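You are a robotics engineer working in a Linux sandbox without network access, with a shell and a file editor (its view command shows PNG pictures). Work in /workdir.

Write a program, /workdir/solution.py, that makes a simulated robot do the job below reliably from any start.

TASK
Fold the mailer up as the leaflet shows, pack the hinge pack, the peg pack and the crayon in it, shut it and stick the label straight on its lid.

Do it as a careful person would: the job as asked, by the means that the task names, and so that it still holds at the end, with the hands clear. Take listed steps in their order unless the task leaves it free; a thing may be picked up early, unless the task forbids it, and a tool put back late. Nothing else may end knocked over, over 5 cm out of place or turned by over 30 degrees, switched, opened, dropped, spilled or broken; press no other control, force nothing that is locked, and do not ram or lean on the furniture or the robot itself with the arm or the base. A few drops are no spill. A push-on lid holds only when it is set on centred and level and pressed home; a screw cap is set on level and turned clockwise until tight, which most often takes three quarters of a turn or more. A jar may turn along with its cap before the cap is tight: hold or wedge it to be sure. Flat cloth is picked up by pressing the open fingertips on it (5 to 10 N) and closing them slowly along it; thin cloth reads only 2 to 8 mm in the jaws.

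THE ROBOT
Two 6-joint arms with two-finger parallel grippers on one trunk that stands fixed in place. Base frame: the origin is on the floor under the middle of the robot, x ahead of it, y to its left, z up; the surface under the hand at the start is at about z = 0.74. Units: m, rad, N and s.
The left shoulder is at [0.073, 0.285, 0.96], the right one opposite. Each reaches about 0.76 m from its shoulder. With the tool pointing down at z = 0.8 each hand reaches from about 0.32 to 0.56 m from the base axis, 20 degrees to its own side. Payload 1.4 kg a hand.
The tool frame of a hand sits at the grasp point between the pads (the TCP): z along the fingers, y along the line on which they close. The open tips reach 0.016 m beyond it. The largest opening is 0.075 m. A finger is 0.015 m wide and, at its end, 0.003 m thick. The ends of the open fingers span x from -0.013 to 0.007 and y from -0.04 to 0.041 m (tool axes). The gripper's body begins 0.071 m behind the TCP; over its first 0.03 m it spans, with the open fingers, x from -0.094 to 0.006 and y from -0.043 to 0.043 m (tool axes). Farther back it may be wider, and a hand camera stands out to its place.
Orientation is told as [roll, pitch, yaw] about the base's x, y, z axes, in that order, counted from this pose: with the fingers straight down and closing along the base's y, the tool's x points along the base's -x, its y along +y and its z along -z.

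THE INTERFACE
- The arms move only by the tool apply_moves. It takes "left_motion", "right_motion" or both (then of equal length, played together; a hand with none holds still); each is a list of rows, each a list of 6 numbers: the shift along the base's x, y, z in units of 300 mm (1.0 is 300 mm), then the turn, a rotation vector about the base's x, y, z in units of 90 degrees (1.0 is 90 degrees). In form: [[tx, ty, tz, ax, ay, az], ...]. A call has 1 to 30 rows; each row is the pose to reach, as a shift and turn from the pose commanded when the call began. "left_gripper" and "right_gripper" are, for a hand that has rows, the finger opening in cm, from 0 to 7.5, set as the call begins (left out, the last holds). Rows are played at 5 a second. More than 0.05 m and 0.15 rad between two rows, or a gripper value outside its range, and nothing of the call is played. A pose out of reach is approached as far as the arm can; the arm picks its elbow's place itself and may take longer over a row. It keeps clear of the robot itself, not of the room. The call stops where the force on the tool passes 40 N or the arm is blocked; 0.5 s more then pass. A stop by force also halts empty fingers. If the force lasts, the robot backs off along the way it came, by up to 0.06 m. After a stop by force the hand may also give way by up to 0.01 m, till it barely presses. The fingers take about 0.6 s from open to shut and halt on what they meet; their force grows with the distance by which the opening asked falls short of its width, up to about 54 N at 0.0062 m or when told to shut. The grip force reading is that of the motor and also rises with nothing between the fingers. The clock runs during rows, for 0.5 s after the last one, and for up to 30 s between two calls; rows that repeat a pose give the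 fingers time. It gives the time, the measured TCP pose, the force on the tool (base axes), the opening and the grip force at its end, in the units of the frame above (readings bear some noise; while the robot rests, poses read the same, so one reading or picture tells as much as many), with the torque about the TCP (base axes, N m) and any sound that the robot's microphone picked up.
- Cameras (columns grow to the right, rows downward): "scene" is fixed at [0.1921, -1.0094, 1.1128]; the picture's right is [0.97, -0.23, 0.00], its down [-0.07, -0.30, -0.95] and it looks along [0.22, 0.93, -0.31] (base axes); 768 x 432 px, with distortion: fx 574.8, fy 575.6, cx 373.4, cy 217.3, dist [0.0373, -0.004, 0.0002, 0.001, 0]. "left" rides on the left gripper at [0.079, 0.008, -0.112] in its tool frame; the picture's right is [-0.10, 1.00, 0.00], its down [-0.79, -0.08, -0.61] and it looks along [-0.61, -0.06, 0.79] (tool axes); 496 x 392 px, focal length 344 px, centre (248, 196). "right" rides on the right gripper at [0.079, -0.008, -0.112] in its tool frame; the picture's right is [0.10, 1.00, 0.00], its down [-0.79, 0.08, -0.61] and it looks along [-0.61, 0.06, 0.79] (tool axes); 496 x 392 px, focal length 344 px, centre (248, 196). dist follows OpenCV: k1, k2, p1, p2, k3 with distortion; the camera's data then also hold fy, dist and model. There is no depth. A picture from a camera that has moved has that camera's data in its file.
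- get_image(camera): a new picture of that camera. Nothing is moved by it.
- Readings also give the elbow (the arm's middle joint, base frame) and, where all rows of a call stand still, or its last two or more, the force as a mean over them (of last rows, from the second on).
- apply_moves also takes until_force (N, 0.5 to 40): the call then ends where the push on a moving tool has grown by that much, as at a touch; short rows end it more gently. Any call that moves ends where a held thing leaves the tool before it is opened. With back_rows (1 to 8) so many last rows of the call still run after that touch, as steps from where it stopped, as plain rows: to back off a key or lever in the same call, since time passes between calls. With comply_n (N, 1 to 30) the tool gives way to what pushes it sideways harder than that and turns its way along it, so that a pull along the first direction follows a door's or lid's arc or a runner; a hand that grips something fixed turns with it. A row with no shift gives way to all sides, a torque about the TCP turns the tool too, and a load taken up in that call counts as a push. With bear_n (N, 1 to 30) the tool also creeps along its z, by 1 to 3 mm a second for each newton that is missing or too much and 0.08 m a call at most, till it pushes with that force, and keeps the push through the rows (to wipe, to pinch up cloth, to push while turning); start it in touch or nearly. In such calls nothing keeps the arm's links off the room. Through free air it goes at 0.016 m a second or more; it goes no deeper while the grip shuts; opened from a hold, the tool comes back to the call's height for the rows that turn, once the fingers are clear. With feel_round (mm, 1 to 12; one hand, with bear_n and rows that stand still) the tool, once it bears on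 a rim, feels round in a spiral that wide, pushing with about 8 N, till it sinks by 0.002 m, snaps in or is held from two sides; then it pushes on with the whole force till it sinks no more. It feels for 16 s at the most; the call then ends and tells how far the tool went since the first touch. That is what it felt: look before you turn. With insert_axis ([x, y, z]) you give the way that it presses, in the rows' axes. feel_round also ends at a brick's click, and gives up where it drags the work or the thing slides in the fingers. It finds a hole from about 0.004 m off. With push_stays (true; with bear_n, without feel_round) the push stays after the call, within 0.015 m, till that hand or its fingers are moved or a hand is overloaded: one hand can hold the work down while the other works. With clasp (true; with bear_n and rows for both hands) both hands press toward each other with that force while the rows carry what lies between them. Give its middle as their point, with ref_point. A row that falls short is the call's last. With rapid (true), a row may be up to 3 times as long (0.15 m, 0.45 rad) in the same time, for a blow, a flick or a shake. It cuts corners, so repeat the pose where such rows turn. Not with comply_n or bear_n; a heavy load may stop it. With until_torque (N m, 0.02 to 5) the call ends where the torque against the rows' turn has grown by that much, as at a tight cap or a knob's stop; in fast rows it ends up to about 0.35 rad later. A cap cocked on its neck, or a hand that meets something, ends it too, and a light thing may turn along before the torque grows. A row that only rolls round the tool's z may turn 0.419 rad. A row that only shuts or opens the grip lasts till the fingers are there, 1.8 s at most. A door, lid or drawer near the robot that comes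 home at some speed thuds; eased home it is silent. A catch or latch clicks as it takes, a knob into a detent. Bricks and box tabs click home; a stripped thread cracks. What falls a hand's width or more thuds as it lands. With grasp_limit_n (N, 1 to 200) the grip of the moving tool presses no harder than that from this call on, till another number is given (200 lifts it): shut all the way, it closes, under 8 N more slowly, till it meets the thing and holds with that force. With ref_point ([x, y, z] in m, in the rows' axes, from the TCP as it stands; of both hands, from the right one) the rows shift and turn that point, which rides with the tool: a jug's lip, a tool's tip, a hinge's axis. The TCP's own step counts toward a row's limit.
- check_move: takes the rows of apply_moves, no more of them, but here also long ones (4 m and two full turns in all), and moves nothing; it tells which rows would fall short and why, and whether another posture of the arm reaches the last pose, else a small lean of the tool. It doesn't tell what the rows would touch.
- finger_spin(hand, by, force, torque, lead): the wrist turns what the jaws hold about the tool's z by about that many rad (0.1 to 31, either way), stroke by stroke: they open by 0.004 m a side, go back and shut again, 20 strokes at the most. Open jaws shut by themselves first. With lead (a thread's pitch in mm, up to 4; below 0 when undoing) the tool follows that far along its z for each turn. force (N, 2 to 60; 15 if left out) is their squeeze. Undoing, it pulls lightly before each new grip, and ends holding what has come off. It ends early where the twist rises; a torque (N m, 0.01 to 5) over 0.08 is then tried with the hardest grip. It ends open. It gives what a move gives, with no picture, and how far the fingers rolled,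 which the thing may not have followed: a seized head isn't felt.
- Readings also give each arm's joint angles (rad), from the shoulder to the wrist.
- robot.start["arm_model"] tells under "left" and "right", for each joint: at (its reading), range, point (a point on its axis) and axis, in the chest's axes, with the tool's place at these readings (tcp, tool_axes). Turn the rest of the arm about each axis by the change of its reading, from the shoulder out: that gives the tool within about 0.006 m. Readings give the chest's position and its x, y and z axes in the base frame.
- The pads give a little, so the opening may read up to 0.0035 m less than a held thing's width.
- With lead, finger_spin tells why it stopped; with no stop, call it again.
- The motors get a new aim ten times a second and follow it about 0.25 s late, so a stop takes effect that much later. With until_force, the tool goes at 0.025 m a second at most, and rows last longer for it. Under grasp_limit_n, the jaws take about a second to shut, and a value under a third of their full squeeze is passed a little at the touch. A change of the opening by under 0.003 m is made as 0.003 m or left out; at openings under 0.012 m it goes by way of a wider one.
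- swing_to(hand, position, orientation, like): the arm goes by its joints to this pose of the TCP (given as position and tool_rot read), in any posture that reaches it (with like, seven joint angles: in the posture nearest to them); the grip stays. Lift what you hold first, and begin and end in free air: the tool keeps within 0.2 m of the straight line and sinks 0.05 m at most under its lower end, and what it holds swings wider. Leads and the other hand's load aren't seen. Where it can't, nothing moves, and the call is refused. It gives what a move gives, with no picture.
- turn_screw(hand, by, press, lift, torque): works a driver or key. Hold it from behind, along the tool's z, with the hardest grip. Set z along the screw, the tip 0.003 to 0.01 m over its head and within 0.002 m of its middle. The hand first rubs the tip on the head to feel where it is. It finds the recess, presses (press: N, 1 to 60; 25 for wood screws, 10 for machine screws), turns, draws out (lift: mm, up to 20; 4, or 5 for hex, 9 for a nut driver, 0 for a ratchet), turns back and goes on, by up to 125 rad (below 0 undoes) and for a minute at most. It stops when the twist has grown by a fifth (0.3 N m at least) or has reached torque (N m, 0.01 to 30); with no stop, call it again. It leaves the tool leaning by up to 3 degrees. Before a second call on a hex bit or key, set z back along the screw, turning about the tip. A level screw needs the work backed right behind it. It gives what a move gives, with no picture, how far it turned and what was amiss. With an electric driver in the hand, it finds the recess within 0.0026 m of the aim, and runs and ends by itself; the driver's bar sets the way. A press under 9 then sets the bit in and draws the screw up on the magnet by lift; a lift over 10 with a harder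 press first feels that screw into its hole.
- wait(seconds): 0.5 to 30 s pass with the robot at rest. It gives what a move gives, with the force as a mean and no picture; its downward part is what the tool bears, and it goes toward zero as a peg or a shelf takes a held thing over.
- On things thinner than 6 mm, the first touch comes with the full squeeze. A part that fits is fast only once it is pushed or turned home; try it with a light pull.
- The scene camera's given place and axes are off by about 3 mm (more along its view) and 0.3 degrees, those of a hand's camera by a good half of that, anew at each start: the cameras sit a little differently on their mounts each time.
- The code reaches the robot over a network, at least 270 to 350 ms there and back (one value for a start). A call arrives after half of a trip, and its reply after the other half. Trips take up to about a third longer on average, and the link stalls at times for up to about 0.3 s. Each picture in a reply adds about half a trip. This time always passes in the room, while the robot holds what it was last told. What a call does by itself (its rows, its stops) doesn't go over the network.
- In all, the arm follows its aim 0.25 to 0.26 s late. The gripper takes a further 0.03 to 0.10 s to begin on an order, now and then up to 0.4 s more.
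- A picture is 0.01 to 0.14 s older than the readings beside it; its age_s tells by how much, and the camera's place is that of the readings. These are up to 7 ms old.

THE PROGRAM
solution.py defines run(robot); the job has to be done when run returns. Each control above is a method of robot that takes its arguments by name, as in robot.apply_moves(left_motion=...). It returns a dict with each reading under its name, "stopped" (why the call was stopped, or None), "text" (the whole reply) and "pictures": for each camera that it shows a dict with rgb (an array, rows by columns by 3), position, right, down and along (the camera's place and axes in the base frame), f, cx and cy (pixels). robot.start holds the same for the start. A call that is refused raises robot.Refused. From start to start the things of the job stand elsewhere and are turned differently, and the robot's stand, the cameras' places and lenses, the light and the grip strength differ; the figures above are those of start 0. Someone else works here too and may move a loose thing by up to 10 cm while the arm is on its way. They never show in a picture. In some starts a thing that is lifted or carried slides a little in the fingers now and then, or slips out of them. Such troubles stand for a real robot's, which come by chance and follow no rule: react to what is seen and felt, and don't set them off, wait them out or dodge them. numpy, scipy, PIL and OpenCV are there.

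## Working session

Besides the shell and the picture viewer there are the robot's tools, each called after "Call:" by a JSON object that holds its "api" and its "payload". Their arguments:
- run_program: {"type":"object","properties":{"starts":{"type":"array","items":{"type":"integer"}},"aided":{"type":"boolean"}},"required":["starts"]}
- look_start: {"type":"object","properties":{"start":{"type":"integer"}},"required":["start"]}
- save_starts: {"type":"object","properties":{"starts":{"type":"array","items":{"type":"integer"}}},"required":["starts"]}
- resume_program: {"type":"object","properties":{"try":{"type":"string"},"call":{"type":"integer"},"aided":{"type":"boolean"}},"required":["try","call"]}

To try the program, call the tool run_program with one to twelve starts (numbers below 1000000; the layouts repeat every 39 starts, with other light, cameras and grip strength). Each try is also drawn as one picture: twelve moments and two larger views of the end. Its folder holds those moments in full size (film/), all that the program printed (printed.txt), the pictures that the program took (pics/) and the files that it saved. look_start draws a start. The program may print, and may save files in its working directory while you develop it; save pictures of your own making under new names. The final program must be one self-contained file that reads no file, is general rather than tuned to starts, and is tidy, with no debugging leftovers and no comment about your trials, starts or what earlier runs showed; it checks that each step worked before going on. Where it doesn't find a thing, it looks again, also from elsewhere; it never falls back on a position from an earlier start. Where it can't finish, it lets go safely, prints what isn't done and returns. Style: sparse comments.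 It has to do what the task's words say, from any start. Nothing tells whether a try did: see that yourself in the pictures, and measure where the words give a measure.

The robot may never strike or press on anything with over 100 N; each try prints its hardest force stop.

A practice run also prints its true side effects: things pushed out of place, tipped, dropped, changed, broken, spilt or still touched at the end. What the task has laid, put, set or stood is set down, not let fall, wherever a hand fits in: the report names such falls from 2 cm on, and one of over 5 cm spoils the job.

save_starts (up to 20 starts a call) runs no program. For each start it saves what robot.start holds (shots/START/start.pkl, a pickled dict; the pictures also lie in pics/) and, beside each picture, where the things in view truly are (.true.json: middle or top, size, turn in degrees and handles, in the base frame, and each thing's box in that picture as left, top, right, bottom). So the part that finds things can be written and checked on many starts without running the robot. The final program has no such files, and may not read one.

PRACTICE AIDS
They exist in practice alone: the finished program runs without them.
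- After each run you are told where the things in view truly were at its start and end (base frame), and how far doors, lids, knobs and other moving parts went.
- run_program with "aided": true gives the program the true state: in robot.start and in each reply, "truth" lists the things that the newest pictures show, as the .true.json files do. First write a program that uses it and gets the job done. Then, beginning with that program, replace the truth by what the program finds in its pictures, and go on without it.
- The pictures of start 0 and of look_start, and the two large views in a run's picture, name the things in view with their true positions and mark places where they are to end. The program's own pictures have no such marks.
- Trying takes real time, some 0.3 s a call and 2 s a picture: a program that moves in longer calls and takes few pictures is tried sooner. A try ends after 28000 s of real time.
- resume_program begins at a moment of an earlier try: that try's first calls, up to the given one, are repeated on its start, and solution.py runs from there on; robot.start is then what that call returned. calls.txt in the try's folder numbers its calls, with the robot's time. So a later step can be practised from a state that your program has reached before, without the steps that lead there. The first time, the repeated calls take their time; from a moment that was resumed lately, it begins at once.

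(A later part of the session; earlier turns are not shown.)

```bash
cd /workdir && cat src/d_fold.py exp.py
```

```text
class Stance:
    """One hand's attitude at the box. x counts outward on that hand's own side."""

    def __init__(self, job, side, lean, camera, jaw=(0, 0, 0)):
        self.hand = HAND[side]
        self.arm = job.rig.arm[self.hand]
        self.axes, self.origin = job.R * vec(side, 1, 1), job.t
        self.R = tool_axes(self.axes @ lean, self.axes @ camera)
        across = self.R[:, 1] * np.sign(self.R[:, 1] @ self.axes @ jaw)
        self.reach = TIP + self.R.T @ across * np.linalg.norm(jaw)

    def __call__(self, x, y, z, force=None, offset=(0, 0, 0)):
        """The pose with the fingertip at (x, y, z), pushing with `force` at `offset` from there."""
        tip = self.origin + self.axes @ vec(x, y, z)
        p = tip - self.R @ self.reach
        if force is None:
            return p, self.R
        return self.arm.loaded(p, self.R, self.axes @ force, tip + self.axes @ offset)

    def where(self):
        return self.axes.T @ (self.arm.p + self.arm.R @ self.reach - self.origin)


class Folding:
    def __init__(self, robot):
        self.rig = Rig(robot)
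        self.R, self.t = np.eye(3), np.zeros(3)
        self.angles = {}

    def stance(self, side, lean, camera=-EY, jaw=(0, 0, 0)):
        return Stance(self, side, vec(*lean), vec(*camera), vec(*jaw))

    def go(self, tag='', grip=None, **paths):
        options = {k: paths.pop(k) for k in list(paths) if k not in HANDS}
        self.rig.robot.tag = tag
        return self.rig.move(paths, grip=grip, **options)

    def run(self, stance, path, tag='', grip=None, **options):
        self.rig.robot.tag = tag
        return self.rig.move({stance.hand: path}, grip=None if grip is None else {stance.hand: grip}, **options)

    def park(self, side):
        S = self.stance(side, (.15, -.1, 1))
        x, y, z = S.where()
        return {S.hand: [S(max(x, 150), y, max(z, 110)), S(215, -20, 130)]}

    def easiest(self, side, choices, poses):
        """The first choice whose poses the arm reaches with ease, else the one that it reaches best."""
        return max(choices, key=lambda c: min(self.rig.arm[HAND[side]].slack(*poses(c)), 10))

    def drag(self, spots, centre, yaw):
        """Slides the card with a fingertip of each hand on it."""
        R0, t0, R1, t1 = self.R, self.t, turn(EZ, yaw), vec(*centre, self.t[2])
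        spin = np.degrees(logm(R1 @ R0.T)[2])
        n = int(max(abs(spin) / 6, np.linalg.norm(t1 - t0) / 15)) + 1
        tracks, stances = {}, {}
        for side, spot in spots.items():
            tracks[side] = [t0 + (t1 - t0) * k / n + turn(EZ, spin * k / n) @ R0 @ spot for k in range(n + 1)]
        self.R, self.t = turn(EZ, -90), t0 * EZ
        for side in spots:
            tracks[side] = [self.R.T @ (p - self.t) * vec(side, 1, 1) for p in tracks[side]]
            pitch = self.easiest(side, (0, -.2, -.4, -.6, -.9), lambda c: [
                self.stance(side, (.3, c, 1))(*p, -5 * EZ) for p in tracks[side]])
            stances[side] = self.stance(side, (.3, pitch, 1))

        def both(path, tag, **options):
            self.go(tag, **{S.hand: path(S, tracks[side]) for side, S in stances.items()}, **options)

        both(lambda S, track: [S(*track[0] + 60 * EZ)], 'over', grip={'left': 0, 'right': 0})
        both(lambda S, track: [S(*track[0] + 12 * EZ), S(*track[0] + CARD * EZ, -6 * EZ)], 'press', step=20)
        start = {S: S.where() for S in stances.values()}
        both(lambda S, track: [S(*p + CARD * EZ, -6 * EZ) for p in track], 'drag', rest=1)
        lag = {S: (tracks[side][-1] - tracks[side][0] - S.where() + start[S]) * vec(1, 1, 0) for side, S in stances.items()}
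        both(lambda S, track: [S(*track[-1] + CARD * EZ + lag[S], -6 * EZ)], 'drag', step=10, rest=1)
        both(lambda S, track: self.lift_off(S, 60), 'off', step=20)
        self.R, self.t = R1, t1

    def thumb(self, side, crease, out, length, camera, angle, slants):
        """Starts a flat flap: one tip holds the card down behind the crease, the other pad presses on the flap's
        edge, and the hand rolls over the first."""
        opening = min(75, length + 20)
        seat = crease - out * (opening - length) / 2 + CARD * EZ

        def rolled(slant, a, width=opening):
            up = unit(EZ + slant * np.cross(out, EZ))
            return self.stance(side, up * cos(a) - out * sin(a), camera, -out * width / 2)

        slant = self.easiest(side, slants, lambda c: [rolled(c, a)(*seat, -28 * EZ) for a in (0, angle)] +
                             [rolled(c, angle)(*seat + 20 * EZ)])
        self.rig.robot.log('   slant', slant)

        def at(*a):
            return rolled(slant, *a)

        level, stride, S = -1., 2.5, at(-1)
        self.run(S, [S(*seat + 70 * EZ)], 'over', grip=opening, grasp_limit_n=200)
        self.run(S, [S(*seat + 10 * EZ), S(*seat)], 'land', step=20)
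        way = 0
        for _ in range(8):
            S = at(level)
            self.run(S, S(*seat, -28 * EZ, 20 * out), 'level', step=10, rest=1)
            centre = S.arm.torque @ np.cross(S.axes @ out, EZ) / -S.arm.force[2]
            self.rig.robot.log('   level', level, centre)
            if 2 < centre < 30 or hasattr(self, 'dry'):
                break
            if way * (16 - centre) < 0:
                stride /= 2
            way = np.clip((16 - centre) / 14, -stride, stride)
            level += way
        self.run(S, S.arm.aim, 'squeeze', grip=length + .5, grasp_limit_n=11)
        width = S.arm.width
        path = [at(level + a, width)(*seat, -30 * EZ) for a in np.linspace(4, angle, 8)]
        self.run(S, path, 'roll', spin=3, rest=4)
        caught = S.arm.width > length + .8
        S = at(level + angle, width)
        self.run(S, [S(*seat + EZ), S(*seat + 15 * EZ), at(0)(*seat + 45 * EZ + 10 * out)], 'off', grip=opening,
                 grasp_limit_n=200, step=20)
        return caught

    def hold_base(self, side, x=36, y=22, camera=-EY, force=28):
        S = self.stance(side, (.55, 0, 1), camera)
        self.run(S, S(x, y, 80), 'over', grip=0)
        self.run(S, [S(x, y, 12), S(x, y, 2), S(x, y, CARD, -force * EZ)], 'hold', step=20)
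        return S

    def lift_off(self, S, rise=80):
        x, y, z = S.where()
        return [S(x, y, z + 3), S(x, y, z + rise)]

    def flip(self, side, crease, out, length, camera, lean, opening, angle, moment, slant=0.):
        """Gets a pad under the edge of a started flap and pushes the flap over to `angle`."""
        def at(a):
            return self.stance(side, unit(EZ + slant * np.cross(out, EZ)) * cos(a) + out * sin(a), camera,
                               out * opening / 2)

        def point(u, z):
            return crease + u * out + z * EZ

        S = at(lean)
        self.run(S, S(*point(length + 10, 50)), 'over', grip=opening)
        self.run(S, [S(*point(length + 10, 12)), S(*point(length + 10, -5))], 'land', step=20, rest=1)
        floor = S.where()[2]
        force = moment / length
        path = [S(*point(length + 8, floor + 2)), S(*point(length - 4, floor + 2), -out * (force + 2))]
        for a in (25, 40, 55):
            path.append(S(*point(length * cos(a) - 3, floor + length * sin(a) - 11),
                          -out * (force + 1.5) + EZ * force * cos(a) / 2))
        r = length - 10
        for a in np.linspace(75, angle, 6):
            normal = EZ * cos(a) - out * sin(a)
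            S = at(np.interp(a, (75, 130), (lean, 12)))
            path.append(S(*point(r * cos(a), floor + 1.5 + r * sin(a)) - 1.5 * normal, normal * moment / r))
        self.run(S, path, 'fold', step=9, rest=4)
        self.run(S, [S(*point(-15, length)), S(*point(12, length + 18))], 'off', step=20)

    def front_ear(self, side):
        def at(forward):
            return self.stance(side, (.5, forward, 1), EX)

        S = at(-.05)
        self.run(S, [S(135, -80, 90), S(135, -80, 14)], 'ear', grip=0, step=30)
        path = []
        for a in (0, 25, 50, 75, 100, 125, 145, 160):
            S, normal = at(np.interp(a, (50, 130), (-.05, .3))), vec(-sin(a), cos(a), 0)
            path.append(S(*vec(EAR_X + 38 * cos(a), -BASE_Y + 38 * sin(a), 14) - 5 * normal, 2.4 * normal))
        self.run(S, path, 'fold', step=10, rest=4)
        self.run(S, [S(75, -10, 16), S(108, -5, 25), S(115, -5, 85)], 'off', step=20)

    def raise_back(self):
        """The left hand swings the back wall up by its ear, to where the ear meets the base."""
        def at(a, force=None, pitch=None):
            S = self.stance(-1, (0, -np.tan(np.radians(np.interp(a, (0, 80), (first, 43)) if pitch is None else pitch)), 1))
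            y, z = BASE_Y + 33 * cos(a) - 33 * sin(a), 1.5 + 33 * sin(a) + 33 * cos(a)
            return S(EAR_X + 1, *(vec(y, z) - 5 * unit(S.axes.T @ -S.R[:, 2])[1:]), force)

        def tangent(a):
            return vec(0, -sin(a + 45), cos(a + 45))

        first = self.easiest(-1, (8, 16, 24, 32), lambda c: [at(0, None, c), at(20, 9 * tangent(20), c)])
        S = self.stance(-1, (0, 0, 1))
        p, R = at(0)
        self.run(S, (p - 60 * R[:, 2], R), 'over', grip=32)
        self.run(S, (p, R), 'down', step=20)
        self.run(S, (p, R), 'pinch', grip=0, grasp_limit_n=14)
        path = [at(a, 8 * tangent(a)) for a in range(5, 96, 10)]
        self.run(S, path + [at(97, vec(0, -3, -14))], 'raise', step=9, rest=4)
        self.run(S, S.arm.aim, 'clamp', grip=0, grasp_limit_n=40)
        self.anchor = at(86, pitch=32)
        self.run(S, S.arm.loaded(*self.anchor, -11 * EZ, self.anchor[0]), 'back', step=6, rest=2)

    def tilted(self, side, degrees, force):
        """The holding hand's pose that tips the box up about its edge on that hand's side."""
        (p, R), Q = self.anchor, turn(self.R @ EY, side * degrees)
        pivot = self.t + self.R @ vec(side * BASE_X, 0, 0)
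        p = pivot + Q @ (p - pivot)
        return self.rig.arm[HAND[side]].loaded(p, Q @ R, force, p)

    def roll(self, side):
        def at(lean, opening=0):
            return self.stance(side, (np.tan(np.radians(lean)), -.55, 1), jaw=(-opening / 2 - 1e-3, 0, 0))

        y, other = -12, HAND[-side]
        S = at(35)
        self.go('over', grip={S.hand: 0}, **{S.hand: [S(240, y, 70), S(240, y, 12)], other: self.tilted(-side, 9, -11 * EZ)}, step=25)
        self.run(S, [S(200, y, 9, (-3, 0, 0))], 'under', step=10, rest=1)
        path = [S(x, y, z, (-3.5, 0, 1)) for x, z in ((196, 22), (184, 46))]
        self.go('lower', **{S.hand: path, other: self.tilted(-side, 0, -11 * EZ)}, step=8)
        self.run(S, [at(lean)(x, y, z, f) for lean, x, z, f in (
            (32, 160, 74, (-3, 0, 0)), (28, 133, 92, (-2.5, 0, -.5)), (24, 103, 98, (-3, 0, -1)),
            (20, 82, 98, (-4, 0, -2)))], 'up', step=9)
        self.run(S, [at(15, 58)(64, y, 86, (-3, 0, -4))], 'open', grip=58, step=6)
        self.run(S, [at(15, 58)(54, y, 66, (-1, 0, -5)), at(12, 58)(55, y, 47, (0, 0, -5))], 'over', step=7)
        for opening, lean, z in ((42, 8, 33), (28, 4, 22), (0, 0, 16)):
            self.run(S, at(lean, max(opening, 10))(100.5 - max(opening, 10), y, z, (0, 0, -4)), 'close', grip=opening,
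                     grasp_limit_n=200, step=5)
        self.anchor = at(0, 10)(90.5, y, 16)
CX=float(os.environ.get('CX',385))
class Exp(Folding):
    def sync(s,*cams):
        for c in cams: s.rig.robot.get_image(camera=c)
        s.R,s.t=s.rig.robot.box()
def script(j):
    j.sync()
    j.drag({-1:vec(-125,0,0),1:vec(125,0,0)},(CX,0),-90)
    if hasattr(j,'dry'): j.rig.robot.R,j.rig.robot.c=j.R,j.t
    j.go('park',**j.park(-1),**j.park(1)); j.sync()
    j.thumb(-1,vec(EAR_X,78,0),EX,EAR,-EY,34,(.1,.25,.4,.55,.7)); j.go('park',**j.park(-1)); j.sync()
    j.thumb(1,vec(EAR_X,78,0),EX,EAR,-EY,34,(.1,.25,.4,.55,.7)); j.sync()
    j.thumb(1,vec(45,-BASE_Y,0),-EY,WALL,EX,32,(-.1,-.25,-.4,-.55)); j.sync()
    save(j,'thumbs')
    H=j.hold_base(-1)
    j.flip(1,vec(50,-BASE_Y,0),-EY,WALL,EX,14,50,156,330,-.4); j.sync('scene'); j.angles['front']=88
    j.front_ear(1); j.sync('scene'); j.angles['front ear',1]=88
    j.flip(1,vec(EAR_X,78,0),EX,EAR,-EY,22,40,160,90,.15); j.sync('scene'); j.angles['back ear',1]=88
    j.run(H,j.lift_off(H)); j.go('park',**j.park(-1))
    H=j.hold_base(1)
    j.front_ear(-1); j.sync('scene'); j.angles['front ear',-1]=88
    j.flip(-1,vec(EAR_X,78,0),EX,EAR,-EY,22,40,160,90,.15); j.sync('scene'); j.angles['back ear',-1]=88
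    save(j,'ears')
    j.run(H,j.lift_off(H,60)); H=j.hold_base(1,34,-8,EX)
    j.raise_back(); j.sync('scene'); j.angles['back']=86
    j.run(H,j.lift_off(H,70)); j.sync('scene')
    save(j,'raised')
    j.roll(1); j.sync('scene')
    save(j,'right')
_m=Rig.move
def move(s,*a,**k):
    if not _m(s,*a,**k): raise SystemExit('fell short')
    return True
Rig.move=move
```

```bash
cd /workdir && cat dev.py solution.py load.py dry.py dr show.py lg mont.py
```

```text
# development hooks: exec'd after the src parts
import os, pickle, time, glob
np.set_printoptions(precision=1, suppress=True, linewidth=220)
SHORT = {'front wall':'front','back wall':'back','lid':'lid','tuck flap':'tuck','outer wall':'outer','wall top':'top','inner wall':'inner','lid wing':'wing','front ear':'front ear','back ear':'back ear'}
def tname(n):
    w = n.split()[1:]
    if w[0] in HANDS: return (SHORT[' '.join(w[1:])], -1 if w[0]=='left' else 1)
    return SHORT[' '.join(w)]
def abbr(k): return k[0].upper() if isinstance(k,str) else ''.join(w[0] for w in k[0].split())+'LR'[k[1]>0]
class Spy:
    """wraps the robot: logs, keeps truth"""
    def __init__(s, robot, n=0):
        s.r=robot; s.start=robot.start; s.Refused=robot.Refused; s.n=n; s.T={}; s.seen=[]; s.tag=''; s.job=None
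        s.f=open('log.txt','a'); s.rec=open('rec.pkl','ab'); s.note(robot.start); s.t0=time.time()
    def log(s,*a): print(*a,file=s.f,flush=True)
    def note(s,r):
        t=r.get('truth') or []
        if isinstance(t,dict): t=t['things']
        s.seen=[x['name'] for x in t]
        for x in t: s.T[x['name']]=x
    def angles(s): return {tname(n):x['now'] for n,x in s.T.items() if n.startswith('mailer') and 'now' in x}
    def box(s):
        m=s.T['mailer']; return turn(EZ,m['yaw']),vec(m['centre'][0]*1e3,m['centre'][1]*1e3,740)
    def state(s):
        if 'mailer' not in s.T: return ''
        m=s.T['mailer']
        return ('' if 'mailer' in s.seen else '?')+f"M{m['centre'][0]*1e3:.0f},{m['centre'][1]*1e3:.0f},{m['yaw']:.0f}"+(f"t{m['tilt']}" if m.get('tilt') else '')+' '+' '.join(abbr(tname(n))+('' if n in s.seen else '?')+f"={x['now']:.0f}" for n,x in s.T.items() if n.startswith('mailer') and 'now' in x and abs(x['now'])>1.9)
    def __getattr__(s,name):
        f=getattr(s.r,name)
        def call(**k):
            r=f(**k); s.n+=1; s.note(r); j=s.job
            d=dict(n=s.n,name=name,tag=s.tag,T=dict(s.T),seen=s.seen,r={x:y for x,y in r.items() if x not in('pictures','text','truth')})
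            if j is not None: d['aim']={h:a.aim for h,a in j.rig.arm.items()}; d['box']=(j.R,j.t)
            if name=='get_image':
                pickle.dump(dict(d,pic=r['pictures'][k['camera']],last={x:y for x,y in j.rig.reply.items() if x not in('pictures','text','truth')}),open(f"p{s.n:03d}_{k['camera']}.pkl",'wb'))
                s.log(s.n,'img',k['camera'],s.state())
            else:
                out=[]
                for h in HANDS:
                    if h+'_motion' not in k or j is None: continue
                    R=Rotation.from_euler('xyz',r[h+'_tool_rot']).as_matrix()@TOOL_DOWN; p=np.array(r[h+'_position'])*1e3
                    a=j.rig.arm[h].aim; I=lambda v:','.join(f'{x:.0f}' for x in v)
                    out.append(f"{h[0].upper()}({I(j.R.T@(p+R@TIP-j.t))}) d({I(j.R.T@(p+R@TIP-a[0]-a[1]@TIP))}) F({I(j.R.T@r[h+'_force'])}) g{r[h+'_gripper_width']*1e3:.0f}")
                extra=[f'{x}: {r[x]}'[:160] for x in r if x not in KNOWN and 'allow' not in x and 'mean' not in x]
                s.log(s.n,s.tag,f"t{r['t']:.0f}",*out,(r['stopped'] or '')[:90],*extra,s.state())
                pickle.dump(d,s.rec); s.rec.flush()
            s.tag=''
            return r
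        return call
KNOWN={'stopped','text','t','chest position','chest axes','pictures','truth','arm_model'}|{h+'_'+x for h in HANDS for x in('position','tool_rot','force','wrist_torque','gripper_width','grasp_force','joint angles','elbow')}
def save(job,name):
    spy=job.rig.robot; rig=job.rig
    d={k:v for k,v in job.__dict__.items() if k!='rig'}
    pickle.dump(dict(job=d,arms={h:a.__dict__ for h,a in rig.arm.items()},n=spy.n,T=spy.T,start={k:v for k,v in spy.start.items() if k in('arm_model','chest position')}),open(f'ck_{name}.pkl','wb'))
    spy.log(f'== {name} at call {spy.n}, real {time.time()-spy.t0:.0f}s')
def begin(robot,cls,run=None,name=None):
    if run is None:
        spy=Spy(robot); job=cls(spy); spy.job=job; return job
    c=pickle.load(open(f'/workdir/runs/{run}/ck_{name}.pkl','rb'))
    spy=Spy(robot,c['n']); spy.start=dict(robot.start,**c['start']); spy.T=dict(c['T'],**spy.T)
    job=cls(spy); spy.job=job; job.__dict__.update(c['job'])
    for h,a in job.rig.arm.items(): a.__dict__.update(c['arms'][h])
    return job

# ---- hand geometry, for the dry run and the viewer
FINGER=np.array([(7,16),(-3,16),(-13,3),(-40,-24),(-60,-40),(-90,-55),(-94,-71),(6,-71)],float)
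def thick(z): return np.interp(z,[-71,-65,-5,16],[27,27,6,3])
def boxpts(x0,x1,y0,y1,z0,z1): return np.array([(x,y,z) for x in(x0,x1) for y in(y0,y1) for z in(z0,z1)],float)
def hand_parts(w):
    parts={}
    for sg in(-1,1):
        for nm,idx in (('tip',[0,1,2,-1]),('fin',None)):
            F=np.array([(7,16),(-3,16),(-13,3),(-21,-5),(7,-5)],float) if nm=='tip' else np.array([(7,-5),(-21,-5),(-40,-24),(-60,-40),(-60,-71),(6,-71)],float)
            parts[nm+'-+'[sg>0]]=np.array([(x,sg*min(w/2+t,43),z) for x,z in F for t in(0,thick(z))])
    parts['body']=boxpts(-94,6,-43,43,-101,-60)
    parts['motor']=boxpts(-72,-15,-29,29,-190,-90); parts['wrist']=boxpts(-125,-60,-29,29,-200,-140)
    parts['boom']=boxpts(-15,80,-6,6,-128,-116); parts['cam']=boxpts(74,104,-20,20,-136,-106)
    return parts
def hull_dist(A,B):
    from scipy.optimize import nnls
    M=(A[:,None]-B[None]).reshape(-1,3); W=1e4
    x,_=nnls(np.vstack([M.T,np.full(len(M),W)]),np.r_[0,0,0,W],maxiter=2000); return np.linalg.norm(M.T@x)
def panel_pts(angles,R,t):
    return {k:(np.c_[np.array(PANELS[k][3],float),np.full(len(PANELS[k][3]),1.5)]@Q.T+u)@R.T+t for k,(Q,u) in fold(angles).items()}
def world_parts(p,R,w): return {k:v@R.T+p for k,v in hand_parts(w).items()}
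def near(A,B,lim):
    ca,cb=A.mean(0),B.mean(0)
    if np.linalg.norm(ca-cb)>np.linalg.norm(A-ca,axis=1).max()+np.linalg.norm(B-cb,axis=1).max()+lim: return 99
    return hull_dist(A,B)
PLATFORM=boxpts(-200,163,-450,450,770,858)
def clearance(hands,angles,R,t,lim=8):
    H={h:world_parts(*x) for h,x in hands.items()}; P=panel_pts(angles,R,t); out={}
    for h in H:
        for k,A in H[h].items():
            if A[:,2].min()-740<lim and k[:3] not in('tip',): out[f'{h[0]}.{k}/table']=A[:,2].min()-740
            d=near(A,PLATFORM,20)
            if d<20: out[f'{h[0]}.{k}/platform']=d
            for n,B in P.items():
                if k[:3] in('tip','fin') and B[:,2].max()<745: continue
                d=near(A,B,lim)-1.5
                if d<lim: out[f'{h[0]}.{k}/{abbr(n)}']=d
    if len(H)==2:
        for k,A in H['left'].items():
            for k2,B in H['right'].items():
                d=near(A,B,20)
                if d<20: out[f'l.{k}/r.{k2}']=d
    return out
def draw(hands,angles,R,t,views=((0,0),(90,0),(0,90)),size=300,scale=.55,title=''):
    from scipy.spatial import ConvexHull
    faces=[(v,(110,160,205) if isinstance(k,str) else (130,190,225)) for k,v in panel_pts(angles,R,t).items()]
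    for h,x in hands.items():
        for k,A in world_parts(*x).items():
            c=ConvexHull(A,qhull_options='QJ')
            for sx,e in zip(c.simplices,c.equations): faces.append((A[sx],tuple(int(v*(.65+.35*abs(e[:3]@unit([.3,.5,.8])))) for v in((220,110,110) if h=='left' else (110,190,110)))))
    ims=[]
    for az,el in views:
        Q=R@turn(EZ,az); fwd=Q@vec(0,cos(el),-sin(el)); right=Q@EX; up=np.cross(right,fwd)
        im=np.full((size,size,3),255,np.uint8); c0=t+R@vec(0,20,0 if el>60 else 110)
        for v,col in sorted(faces,key=lambda f:-(f[0]@fwd).mean()+(1e4*-1 if f[0][:,2].max()<744 and el>0 else 0)):
            uv=np.round((np.c_[(v-c0)@right,-(v-c0)@up]*scale+size/2)*8).astype(np.int32)
            cv2.fillPoly(im,[uv],col,cv2.LINE_AA,3)
            if len(v)>3: cv2.polylines(im,[uv],True,(0,0,90),1,cv2.LINE_AA,3)
        ims.append(im)
    im=np.hstack(ims); cv2.putText(im,title,(3,12),0,.45,(0,0,0),1); return im
class Fake:
    class Refused(Exception): pass
    def __init__(s,start,c=(345,0,-90)):
        S=pickle.load(open(f'/workdir/shots/{start}/start.pkl','rb')); s.start=S; s.t=0
        s.arm={h:Arm(S['arm_model'][h],vec(0,0,960)) for h in HANDS}
        s.pose={h:(np.array(S[h+'_position'])*1e3,Rotation.from_euler('xyz',S[h+'_tool_rot']).as_matrix()@TOOL_DOWN) for h in HANDS}
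        s.w={h:75. for h in HANDS}; s.R=turn(EZ,c[2]); s.c=vec(c[0],c[1],740); s.angles={}; s.tag=''; s.ims=[]; s.n=0; s.check=True; s.Tt={}
    def log(s,*a):
        if 'level' not in a[0]: print(*a)
    def box(s): return s.R,s.c
    def state(s): return ""
    def hands(s): return {h:(*s.pose[h],s.w[h]) for h in HANDS}
    def reply(s):
        r=dict(s.start,t=s.t); del r['arm_model']
        for h in HANDS:
            p,R=s.pose[h]; r[h+'_position']=p/1e3; r[h+'_tool_rot']=Rotation.from_matrix(R@TOOL_DOWN).as_euler('xyz'); r[h+'_gripper_width']=s.w[h]/1e3; r[h+'_force']=[0,0,28]
        return r
    def apply_moves(s,**k):
        p0=dict(s.pose); worst={}; marg={}; s.n+=1
        for h in HANDS: s.w[h]=k.get(h+'_gripper',s.w[h]/10)*10
        N=len(k.get('left_motion') or k['right_motion'])
        for i in range(N):
            for h in HANDS:
                if h+'_motion' not in k: continue
                row=np.array(k[h+'_motion'][i]); s.pose[h]=(p0[h][0]+row[:3]*300,expm(row[3:]*np.pi/2)@p0[h][1])
                marg[h]=min(marg.get(h,9),s.arm[h].inverse(*s.pose[h])[1])
            if s.check:
                for x,d in clearance(s.hands(),s.angles,s.R,s.c).items(): worst[x]=min(worst.get(x,99),d)
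        s.t+=N*.2+.85
        print(s.n,s.tag,f't{s.t:.0f}',' '.join(f'{h[0]}:{np.degrees(m):.0f}' for h,m in marg.items()),' '.join(f'{x}={d:.0f}' for x,d in worst.items())); s.tag=''
        return s.reply()
    def wait(s,seconds): s.t+=seconds; return s.reply()
    def get_image(s,camera): return dict(pictures={camera:None})
    def snap(s,title='',**k): s.ims.append(draw(s.hands(),s.angles,s.R,s.c,title=title,**k))
def sheet(ims,out,cols=2):
    ims=list(ims)
    while len(ims)%cols: ims.append(np.full_like(ims[0],255))
    cv2.imwrite(out,np.vstack([np.hstack(ims[i:i+cols]) for i in range(0,len(ims),cols)]))
import sys; sys.path.insert(0,'/workdir')
from load import load; load(globals())
exec(open('/workdir/exp.py').read())
def run(robot):
    import shutil; shutil.copytree('/workdir/src','src'); shutil.copy('/workdir/exp.py','exp.py')
    j=begin(robot,Exp,*globals().get('RESUME',()))
    script(j)
import glob as _g
def load(ns, parts='abcdefgh'):
    for f in sorted(_g.glob('/workdir/src/*.py')):
        if f.split('/')[-1][0] in parts: exec(compile(open(f).read(), f, 'exec'), ns)
    exec(compile(open('/workdir/dev.py').read(), 'dev.py', 'exec'), ns)
import sys; from load import load; load(globals())
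exec(open('exp.py').read())
def save(*a): pass
_l=Arm.loaded
def loaded(s,p,R,F,pt):
    m=s.inverse(*_l(s,p,R,F,pt))[1]
    if m<.1: print('   loaded margin',np.degrees(m).round())
    return p,R
Arm.loaded=loaded
f=Fake(36,eval(sys.argv[1]) if len(sys.argv)>1 else (345,0,-90)); j=Exp(f); j.dry=True; f.angles=j.angles; script(j)
if f.ims: sheet(f.ims,'v/a.png')
#!/bin/bash
# dr CX : compact dry run, only lines with a problem
CX=$1 python dry.py "${2:-(401,-25,-102)}" | awk '/=|:-|:[0-9] |margin|slant|Error|Trace|File/' | cut -c1-${W:-170}
# show.py run out n1 n2 ... : draw measured hands and true panels at those calls
import sys; from load import load; load(globals(),'ab')
d=sorted(glob.glob(f'/workdir/runs/{sys.argv[1]}*'))[0]; want=list(map(int,sys.argv[3:])); f=open(d+'/rec.pkl','rb'); ims=[]
while True:
    try: x=pickle.load(f)
    except EOFError: break
    if x['n'] not in want: continue
    r=x['r']; m=x['T']['mailer']
    hands={h:(np.array(r[h+'_position'])*1e3,Rotation.from_euler('xyz',r[h+'_tool_rot']).as_matrix()@TOOL_DOWN,r[h+'_gripper_width']*1e3) for h in HANDS}
    A={tname(n):v['now'] for n,v in x['T'].items() if n.startswith('mailer') and 'now' in v}
    R,t=turn(EZ,m['yaw']),vec(m['centre'][0]*1e3,m['centre'][1]*1e3,740)
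    ims.append(draw(hands,A,R,t,title=f"{x['n']} {x['tag']}",size=280,scale=.7)); print(x['n'],{k:round(v) for k,v in clearance(hands,A,R,t,4).items()})
sheet(ims,sys.argv[2])
#!/bin/bash
# lg run [from line] [cols]
for d in /workdir/runs/$1*; do echo $d; tail -n +${2:-1} $d/log.txt | cut -c1-${3:-220}; done
import sys, cv2, numpy as np
# mont.py out cols scale files...
out=sys.argv[1]; cols=int(sys.argv[2]); s=float(sys.argv[3]); ims=[]
for f in sys.argv[4:]:
    roi=None
    if ':' in f: f,r=f.split(':'); roi=list(map(int,r.split(',')))
    im=cv2.imread(f)
    if roi: im=im[roi[1]:roi[3],roi[0]:roi[2]]
    im=cv2.resize(im,None,fx=s,fy=s,interpolation=cv2.INTER_CUBIC if s>1 else cv2.INTER_AREA)
    cv2.putText(im,f.split('/')[-1][:-4],(4,14),0,.5,(0,255,255),1); ims.append(im)
H=max(i.shape[0] for i in ims); W=max(i.shape[1] for i in ims)
ims=[cv2.copyMakeBorder(i,0,H-i.shape[0],0,W-i.shape[1],0) for i in ims]
while len(ims)%cols: ims.append(np.zeros((H,W,3),np.uint8))
cv2.imwrite(out,np.vstack([np.hstack(ims[i:i+cols]) for i in range(0,len(ims),cols)]))
```

```bash
cd /workdir && ./lg 022 1 240 && ls runs/022_start25 runs/022_start25/film runs/022_start25/pics
```

```text
/workdir/runs/022_start25
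1 over t2 L(-97,424,62) d(0,-3,2) F(0,1,-0) g0 R(146,375,63) d(-1,0,3) F(0,0,1) g0  M401,-25,-102 
2 press t4 L(-101,424,2) d(5,6,17) F(-1,-2,6) g0 R(151,372,4) d(-3,4,13) F(-0,-1,7) g0  M401,-25,-102 
3 drag t6 L(-117,402,2) d(16,25,12) F(1,3,4) g0 R(139,374,4) d(7,-4,15) F(2,-1,8) g0  M396,-16,-99 
4 drag t7 L(-130,381,2) d(14,24,11) F(1,1,2) g0 R(130,378,4) d(8,-8,16) F(4,-3,9) g0  M390,-6,-95 
5 off t9 L(-127,379,59) d(2,-2,-3) F(-0,2,-1) g0 R(130,377,60) d(0,-1,-4) F(-0,1,-2) g0  M390,-6,-95 
6 park t11 L(-215,-17,128) d(0,3,-2) F(-0,2,-0) g0 R(215,-18,127) d(-0,2,-3) F(0,2,-1) g0  M390,-6,-95 
   slant 0.4
7 over t13 L(-120,76,74) d(-1,-2,2) F(-1,-4,-0) g69  M390,-6,-95 
8 land t15 L(-119,78,6) d(1,0,4) F(-1,-2,1) g69  M390,-6,-95 
9 level t19 L(-125,64,-10) d(38,92,71) F(-2,-3,29) g69  M390,-6,-95 
   level -1.0 28.682968151975423
10 squeeze t24 L(-122,64,-10) d(41,92,71) F(-2,-2,29) g60  M390,-5,-95 
11 roll t29 L(-118,70,15) d(-1,53,103) F(2,-2,29) g49  M390,-5,-95 beL=45
12 off t32 L(-129,76,46) d(0,-2,-2) F(-0,2,0) g69  M390,-6,-95 beL=20
13 park t34 L(-215,-19,130) d(-0,1,-0) F(1,2,1) g69  M390,-6,-95 beL=20
   slant 0.4
14 over t36 R(120,75,73) d(1,-3,0) F(2,-2,-0) g69  M390,-6,-95 beL?=20
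15 land t38 R(118,80,6) d(-2,2,3) F(-0,-1,0) g69  M390,-6,-95 beL?=20
16 level t41 R(126,66,-9) d(-48,82,62) F(3,-4,29) g69  M390,-6,-95 beL?=20
   level -1.0 35.868929197692154
17 level t43 R(127,65,-9) d(-49,84,63) F(1,-3,30) g69  M390,-6,-95 beL?=20
   level -2.4192092284065825 6.618151209861602
18 squeeze t48 R(126,66,-9) d(-50,84,63) F(1,-2,29) g60  M390,-9,-95 beL?=20
19 roll t52 R(122,72,15) d(2,43,94) F(-1,-0,27) g49  M390,-8,-95 beR=43 beL?=20
20 off t56 R(129,77,46) d(-0,-1,-2) F(-2,1,0) g69  M391,-6,-95 beR=19 beL?=20
   slant -0.1
21 over t59 R(46,-81,72) d(1,2,0) F(2,-1,0) g75  M391,-6,-95 beR?=19 beL=20
22 land t61 R(44,-81,6) d(-1,2,3) F(1,-0,0) g75  M391,-6,-95 beR?=19 beL?=20
23 level t63 R(49,-87,-2) d(-37,40,46) F(-1,3,28) g74  M391,-6,-95 beR?=19 beL?=20
   level -1.0 -33.26323576871835
24 level t65 R(48,-85,-1) d(-36,38,46) F(0,-3,27) g74  M391,-6,-95 beR?=19 beL?=20
   level 1.5 27.395329193828456
25 squeeze t71 R(49,-85,-1) d(-35,38,46) F(1,-1,27) g65  M388,-6,-95 beR?=19 beL?=20
26 roll t74 R(44,-76,24) d(-9,-12,89) F(-1,-1,30) g61  M388,-6,-95 beR=19 F=37 beL?=20
27 off t77 R(44,-93,46) d(-1,0,-2) F(-0,0,0) g75  M388,-6,-95 beR?=19 F=14 beL?=20
== thumbs at call 27, real 138s
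28 over t79 L(-40,21,80) d(-4,-1,0) F(0,-4,-0) g0  M388,-6,-95 beR?=19 F=14 beL=20
29 hold t82 L(-41,17,-5) d(50,52,81) F(-2,-1,28) g0  M388,-6,-95 beR?=19 F=14 beL=20
30 over t84 R(50,-98,55) d(-0,-0,-1) F(-1,2,-1) g50  M388,-6,-95 beR?=19 F=14 beL=20
31 land t86 R(49,-98,4) d(-1,-0,2) F(3,-2,6) g50  M388,-6,-95 beR?=19 F=14 beL=20
32 fold t93 R(49,13,36) d(-12,-2,22) F(1,-3,10) g50  M388,-6,-95 feL=-18 beR=19 feR=-18 F=143 beL=20
33  t94 R(49,14,35) d(-12,-1,22) F(3,-4,10) g50  M388,-6,-95 feL=-21 beR=19 feR=-21 F=144 beL=20
34 off t96 R(48,-40,80) d(-2,2,-1) F(-0,1,-1) g50  M388,-6,-95 feL=-6 beR?=19 feR=-6 F=79 beL=20
35 img scene M388,-6,-95 feL=-6 beR?=19 feR=-6 F=79 beL=20
36 ear t99 R(135,-80,15) d(-0,0,1) F(-1,1,2) g0  M388,-6,-95 feL=-6 beR?=19 feR=-6 F=79 beL=20
37 fold t104 R(116,-71,31) d(56,-21,17) F(15,2,15) g0  M388,-4,-96 feL=-6 beR?=19 feR=9 F=99 beL=20
38 off t107 R(116,-6,82) d(1,-1,-3) F(-1,2,-1) g0  M391,-6,-94 feL=-6 beR?=19 feR=6 F=79 beL=20
39 img scene M391,-6,-94 feL=-6 beR?=19 feR=6 F=79 beL=20
40 over t110 R(133,77,59) d(-3,-1,2) F(-1,2,0) g40  M391,-6,-94 feL=-6 beR=19 feR?=6 F=79 beL=20
41 land t112 R(134,79,8) d(-2,1,5) F(0,-2,5) g40  M391,-6,-94 feL=-6 beR=19 feR?=6 F=79 beL=20
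42 fold t118 R(37,77,20) d(-1,3,5) F(1,-0,-0) g40  M391,-6,-94 feL=-6 beR=162 feR?=6 F=79 beL=20
43 off t120 R(87,78,69) d(-1,0,-3) F(-0,1,-2) g40  M391,-6,-94 feL=-6 beR=87 feR?=6 F=79 beL=20
44 img scene M391,-6,-94 feL=-6 beR=87 feR?=6 F=79 beL=20
45  t123 L(-40,17,77) d(-0,-1,-1) F(-0,-1,-1) g0  M391,-6,-94 feL=-6 beR=87 feR?=6 F=79 beL=20
46 park t125 L(-216,-17,128) d(-1,3,-2) F(-0,2,0) g0  M391,-6,-94 feL?=-6 beR=87 feR=6 F?=79 beL?=20
47 over t126 R(38,22,77) d(2,0,-3) F(-0,-0,0) g0  M391,-6,-94 feL=-6 beR=87 feR=6 F=79 beL?=20
48 hold t129 R(43,18,-4) d(-58,52,77) F(3,1,27) g0  M391,-6,-94 feL?=-6 beR=87 feR=6 F=79 beL?=20
49 ear t133 L(-137,-80,16) d(-2,0,2) F(-0,-1,0) g0  M391,-6,-94 feL=-6 beR=87 feR=6 F=79 beL?=20
50 fold t138 L(-113,-68,32) d(-54,-17,18) F(-13,1,12) g0  M390,-6,-94 feL=9 beR=87 feR=6 F=99 beL?=20
51 off t141 L(-117,-7,82) d(-2,-2,-3) F(-1,-1,-1) g0  M395,-5,-96 feL=8 beR=87 feR=6 F=80 beL?=20
52 img scene M395,-5,-96 feL=8 beR=87 feR=6 F=79 beL?=20
53 over t145 L(-134,77,60) d(1,-1,2) F(-0,-0,-0) g40  M395,-5,-96 feL?=8 beR=87 feR=6 F=79 beL=20
54 land t147 L(-134,79,8) d(2,1,5) F(-1,-1,2) g40  M395,-5,-96 feL?=8 beR=87 feR=6 F=79 beL=20
55 fold t153 L(-39,76,18) d(-1,3,5) F(-1,-1,0) g40  M395,-5,-96 feL?=8 beR=87 feR=6 F=79 beL=164
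56 off t155 L(-87,79,68) d(-0,1,-3) F(1,3,-0) g40  M395,-5,-96 feL?=8 beR=87 feR=6 F=79 beL=88
57 img scene M395,-5,-96 feL?=8 beR=87 feR=6 F=79 beL=88
== ears at call 57, real 318s
58  t157 R(41,18,56) d(-1,-2,-1) F(0,-1,-2) g0  M395,-4,-96 feL?=8 beR=87 feR=6 F=79 beL=88
59 over t161 R(34,-8,79) d(0,-0,-1) F(-2,1,0) g0  M395,-4,-96 feL?=8 beR=87 feR=6 F=79 beL=88
60 hold t164 R(45,-15,-7) d(-65,66,60) F(4,-2,30) g0  M395,-4,-96 feL?=8 beR=87 feR=6 F=79 beL=88
61 over t165 L(-97,81,90) d(-1,1,1) F(-2,-5,-1) g32  M395,-4,-96 feL?=8 beR=87 feR=6 F=79 beL=88
62 down t167 L(-95,87,33) d(1,-1,3) F(-1,-3,0) g32  M395,-4,-96 feL?=8 beR=87 feR=6 F=79 beL=88
63 pinch t170 L(-99,86,30) d(-3,-1,0) F(-1,-1,-1) g3  M395,-4,-96 feL?=8 beR=87 feR=6 F=79 beL=91
64 raise t177 L(-104,49,42) d(26,107,76) F(-0,0,1) g3 stopped in row 29 (left hand): the arm was blocked; the commanded pose is now the measured stops so far: 1 stopped in row 29 (left hand): the arm was blocked; the commanded pose is now t
runs/022_start25:
calls.txt
ck_ears.pkl
ck_thumbs.pkl
exp.py
film
film.png
log.txt
p035_scene.pkl
p039_scene.pkl
p044_scene.pkl
p052_scene.pkl
p057_scene.pkl
pics
printed.txt
rec.pkl
solution.py
src

runs/022_start25/film:
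00_0s.png
01_11s.png
02_32s.png
03_43s.png
04_61s.png
05_77s.png
06_96s.png
07_107s.png
08_129s.png
09_142s.png
10_164s.png
11_177s.png

runs/022_start25/pics:
000_left.json
000_left.png
000_right.json
000_right.png
000_scene.json
000_scene.png
049_scene.json
049_scene.png
054_scene.json
054_scene.png
060_scene.json
060_scene.png
070_scene.json
070_scene.png
076_scene.json
076_scene.png
```

View /workdir/runs/022_start25/film.png

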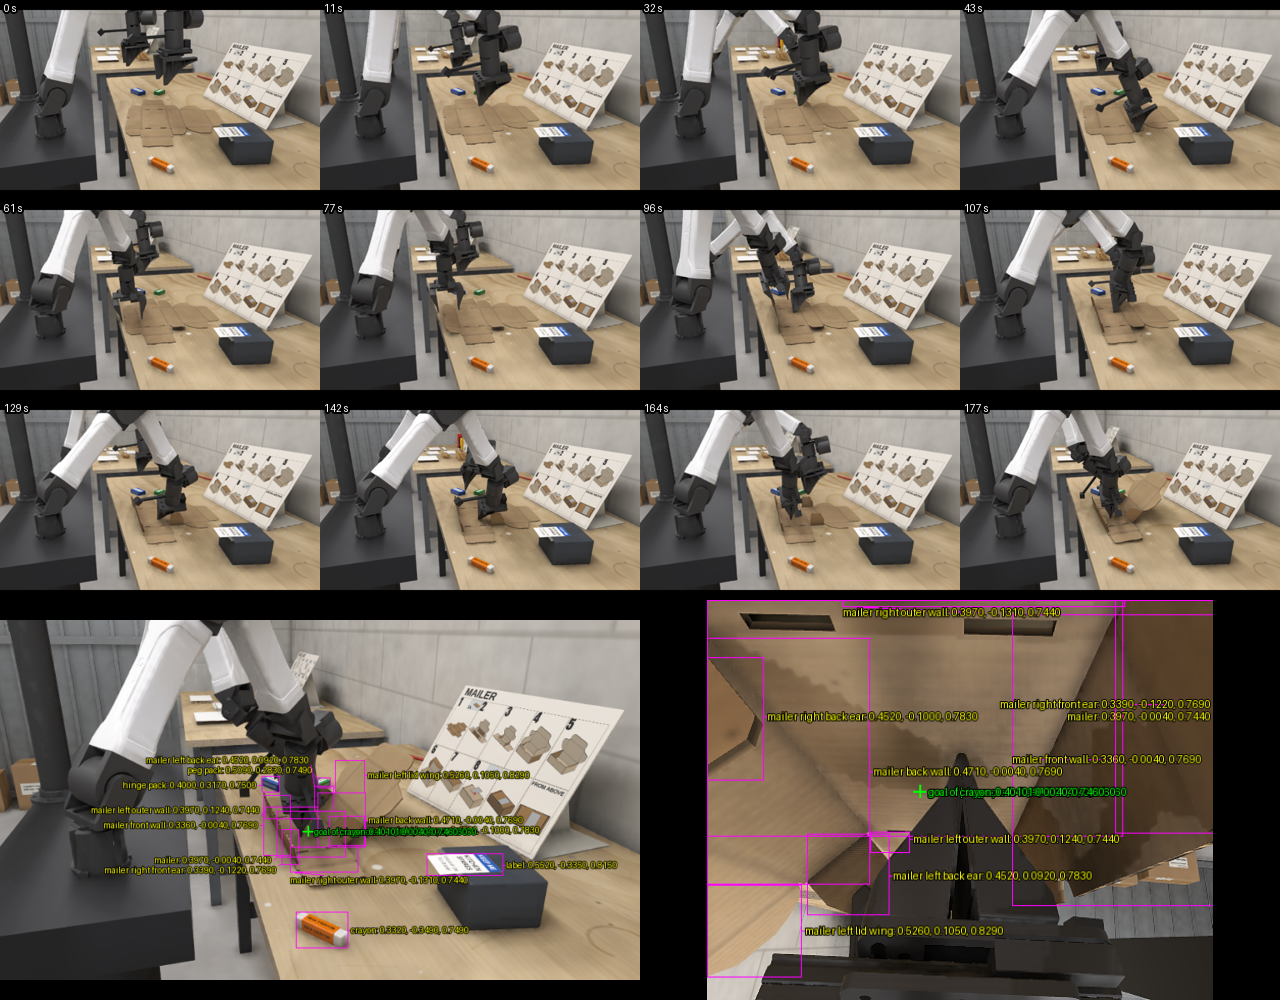

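View /workdir/start0/pics/000_scene.png

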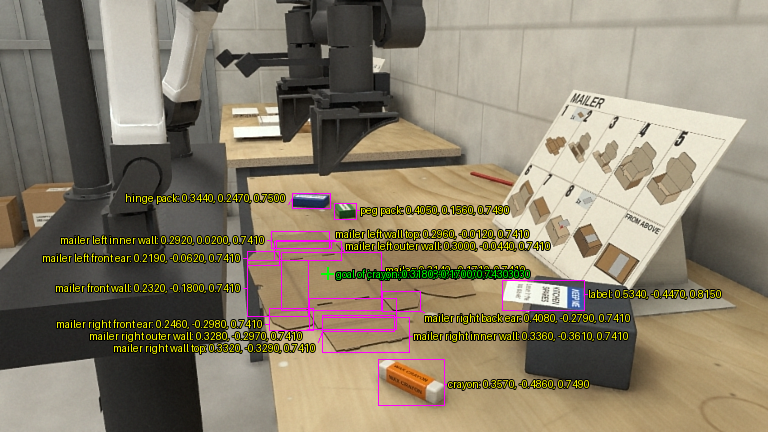

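```bash
cd /workdir && python show.py 022 v/a.png 32 36 37 50 63 64 && tail -n 5 runs/022_start25/log.txt | cut -c1-900; tail -n 12 runs/022_start25/calls.txt | cut -c1-200
```

```text
32 {'r.tip+/F': -1}
36 {}
37 {'r.fin-/F': 2, 'r.fin-/feR': 0}
50 {'l.tip+/F': 3, 'l.tip+/feL': 2, 'l.fin+/F': -1, 'l.fin+/feL': -1, 'r.fin-/beR': -1, 'r.body/beR': -1}
63 {'l.tip-/beL': -1, 'l.fin-/beL': -1, 'l.tip+/beL': 3, 'l.fin+/beL': 3}
64 {'l.tip-/beL': -1, 'l.fin-/beL': -1, 'l.tip+/beL': 1, 'l.fin+/beL': 2}
60 hold t164 R(45,-15,-7) d(-65,66,60) F(4,-2,30) g0  M395,-4,-96 feL?=8 beR=87 feR=6 F=79 beL=88
61 over t165 L(-97,81,90) d(-1,1,1) F(-2,-5,-1) g32  M395,-4,-96 feL?=8 beR=87 feR=6 F=79 beL=88
62 down t167 L(-95,87,33) d(1,-1,3) F(-1,-3,0) g32  M395,-4,-96 feL?=8 beR=87 feR=6 F=79 beL=88
63 pinch t170 L(-99,86,30) d(-3,-1,0) F(-1,-1,-1) g3  M395,-4,-96 feL?=8 beR=87 feR=6 F=79 beL=91
64 raise t177 L(-104,49,42) d(26,107,76) F(-0,0,1) g3 stopped in row 29 (left hand): the arm was blocked; the commanded pose is now the measured stops so far: 1 stopped in row 29 (left hand): the arm was blocked; the commanded pose is now the measured one M400,-4,-90t4 feL=8 beR=87 feR=6 F=79 beL=88 B=44
53 145.0 s apply_moves
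54 146.6 s apply_moves
55 152.9 s apply_moves
56 154.8 s apply_moves
57 155.2 s get_image
58 157.3 s apply_moves
59 160.6 s apply_moves
60 163.8 s apply_moves
61 165.3 s apply_moves
62 166.9 s apply_moves
63 170.1 s apply_moves
64 177.3 s apply_moves
```

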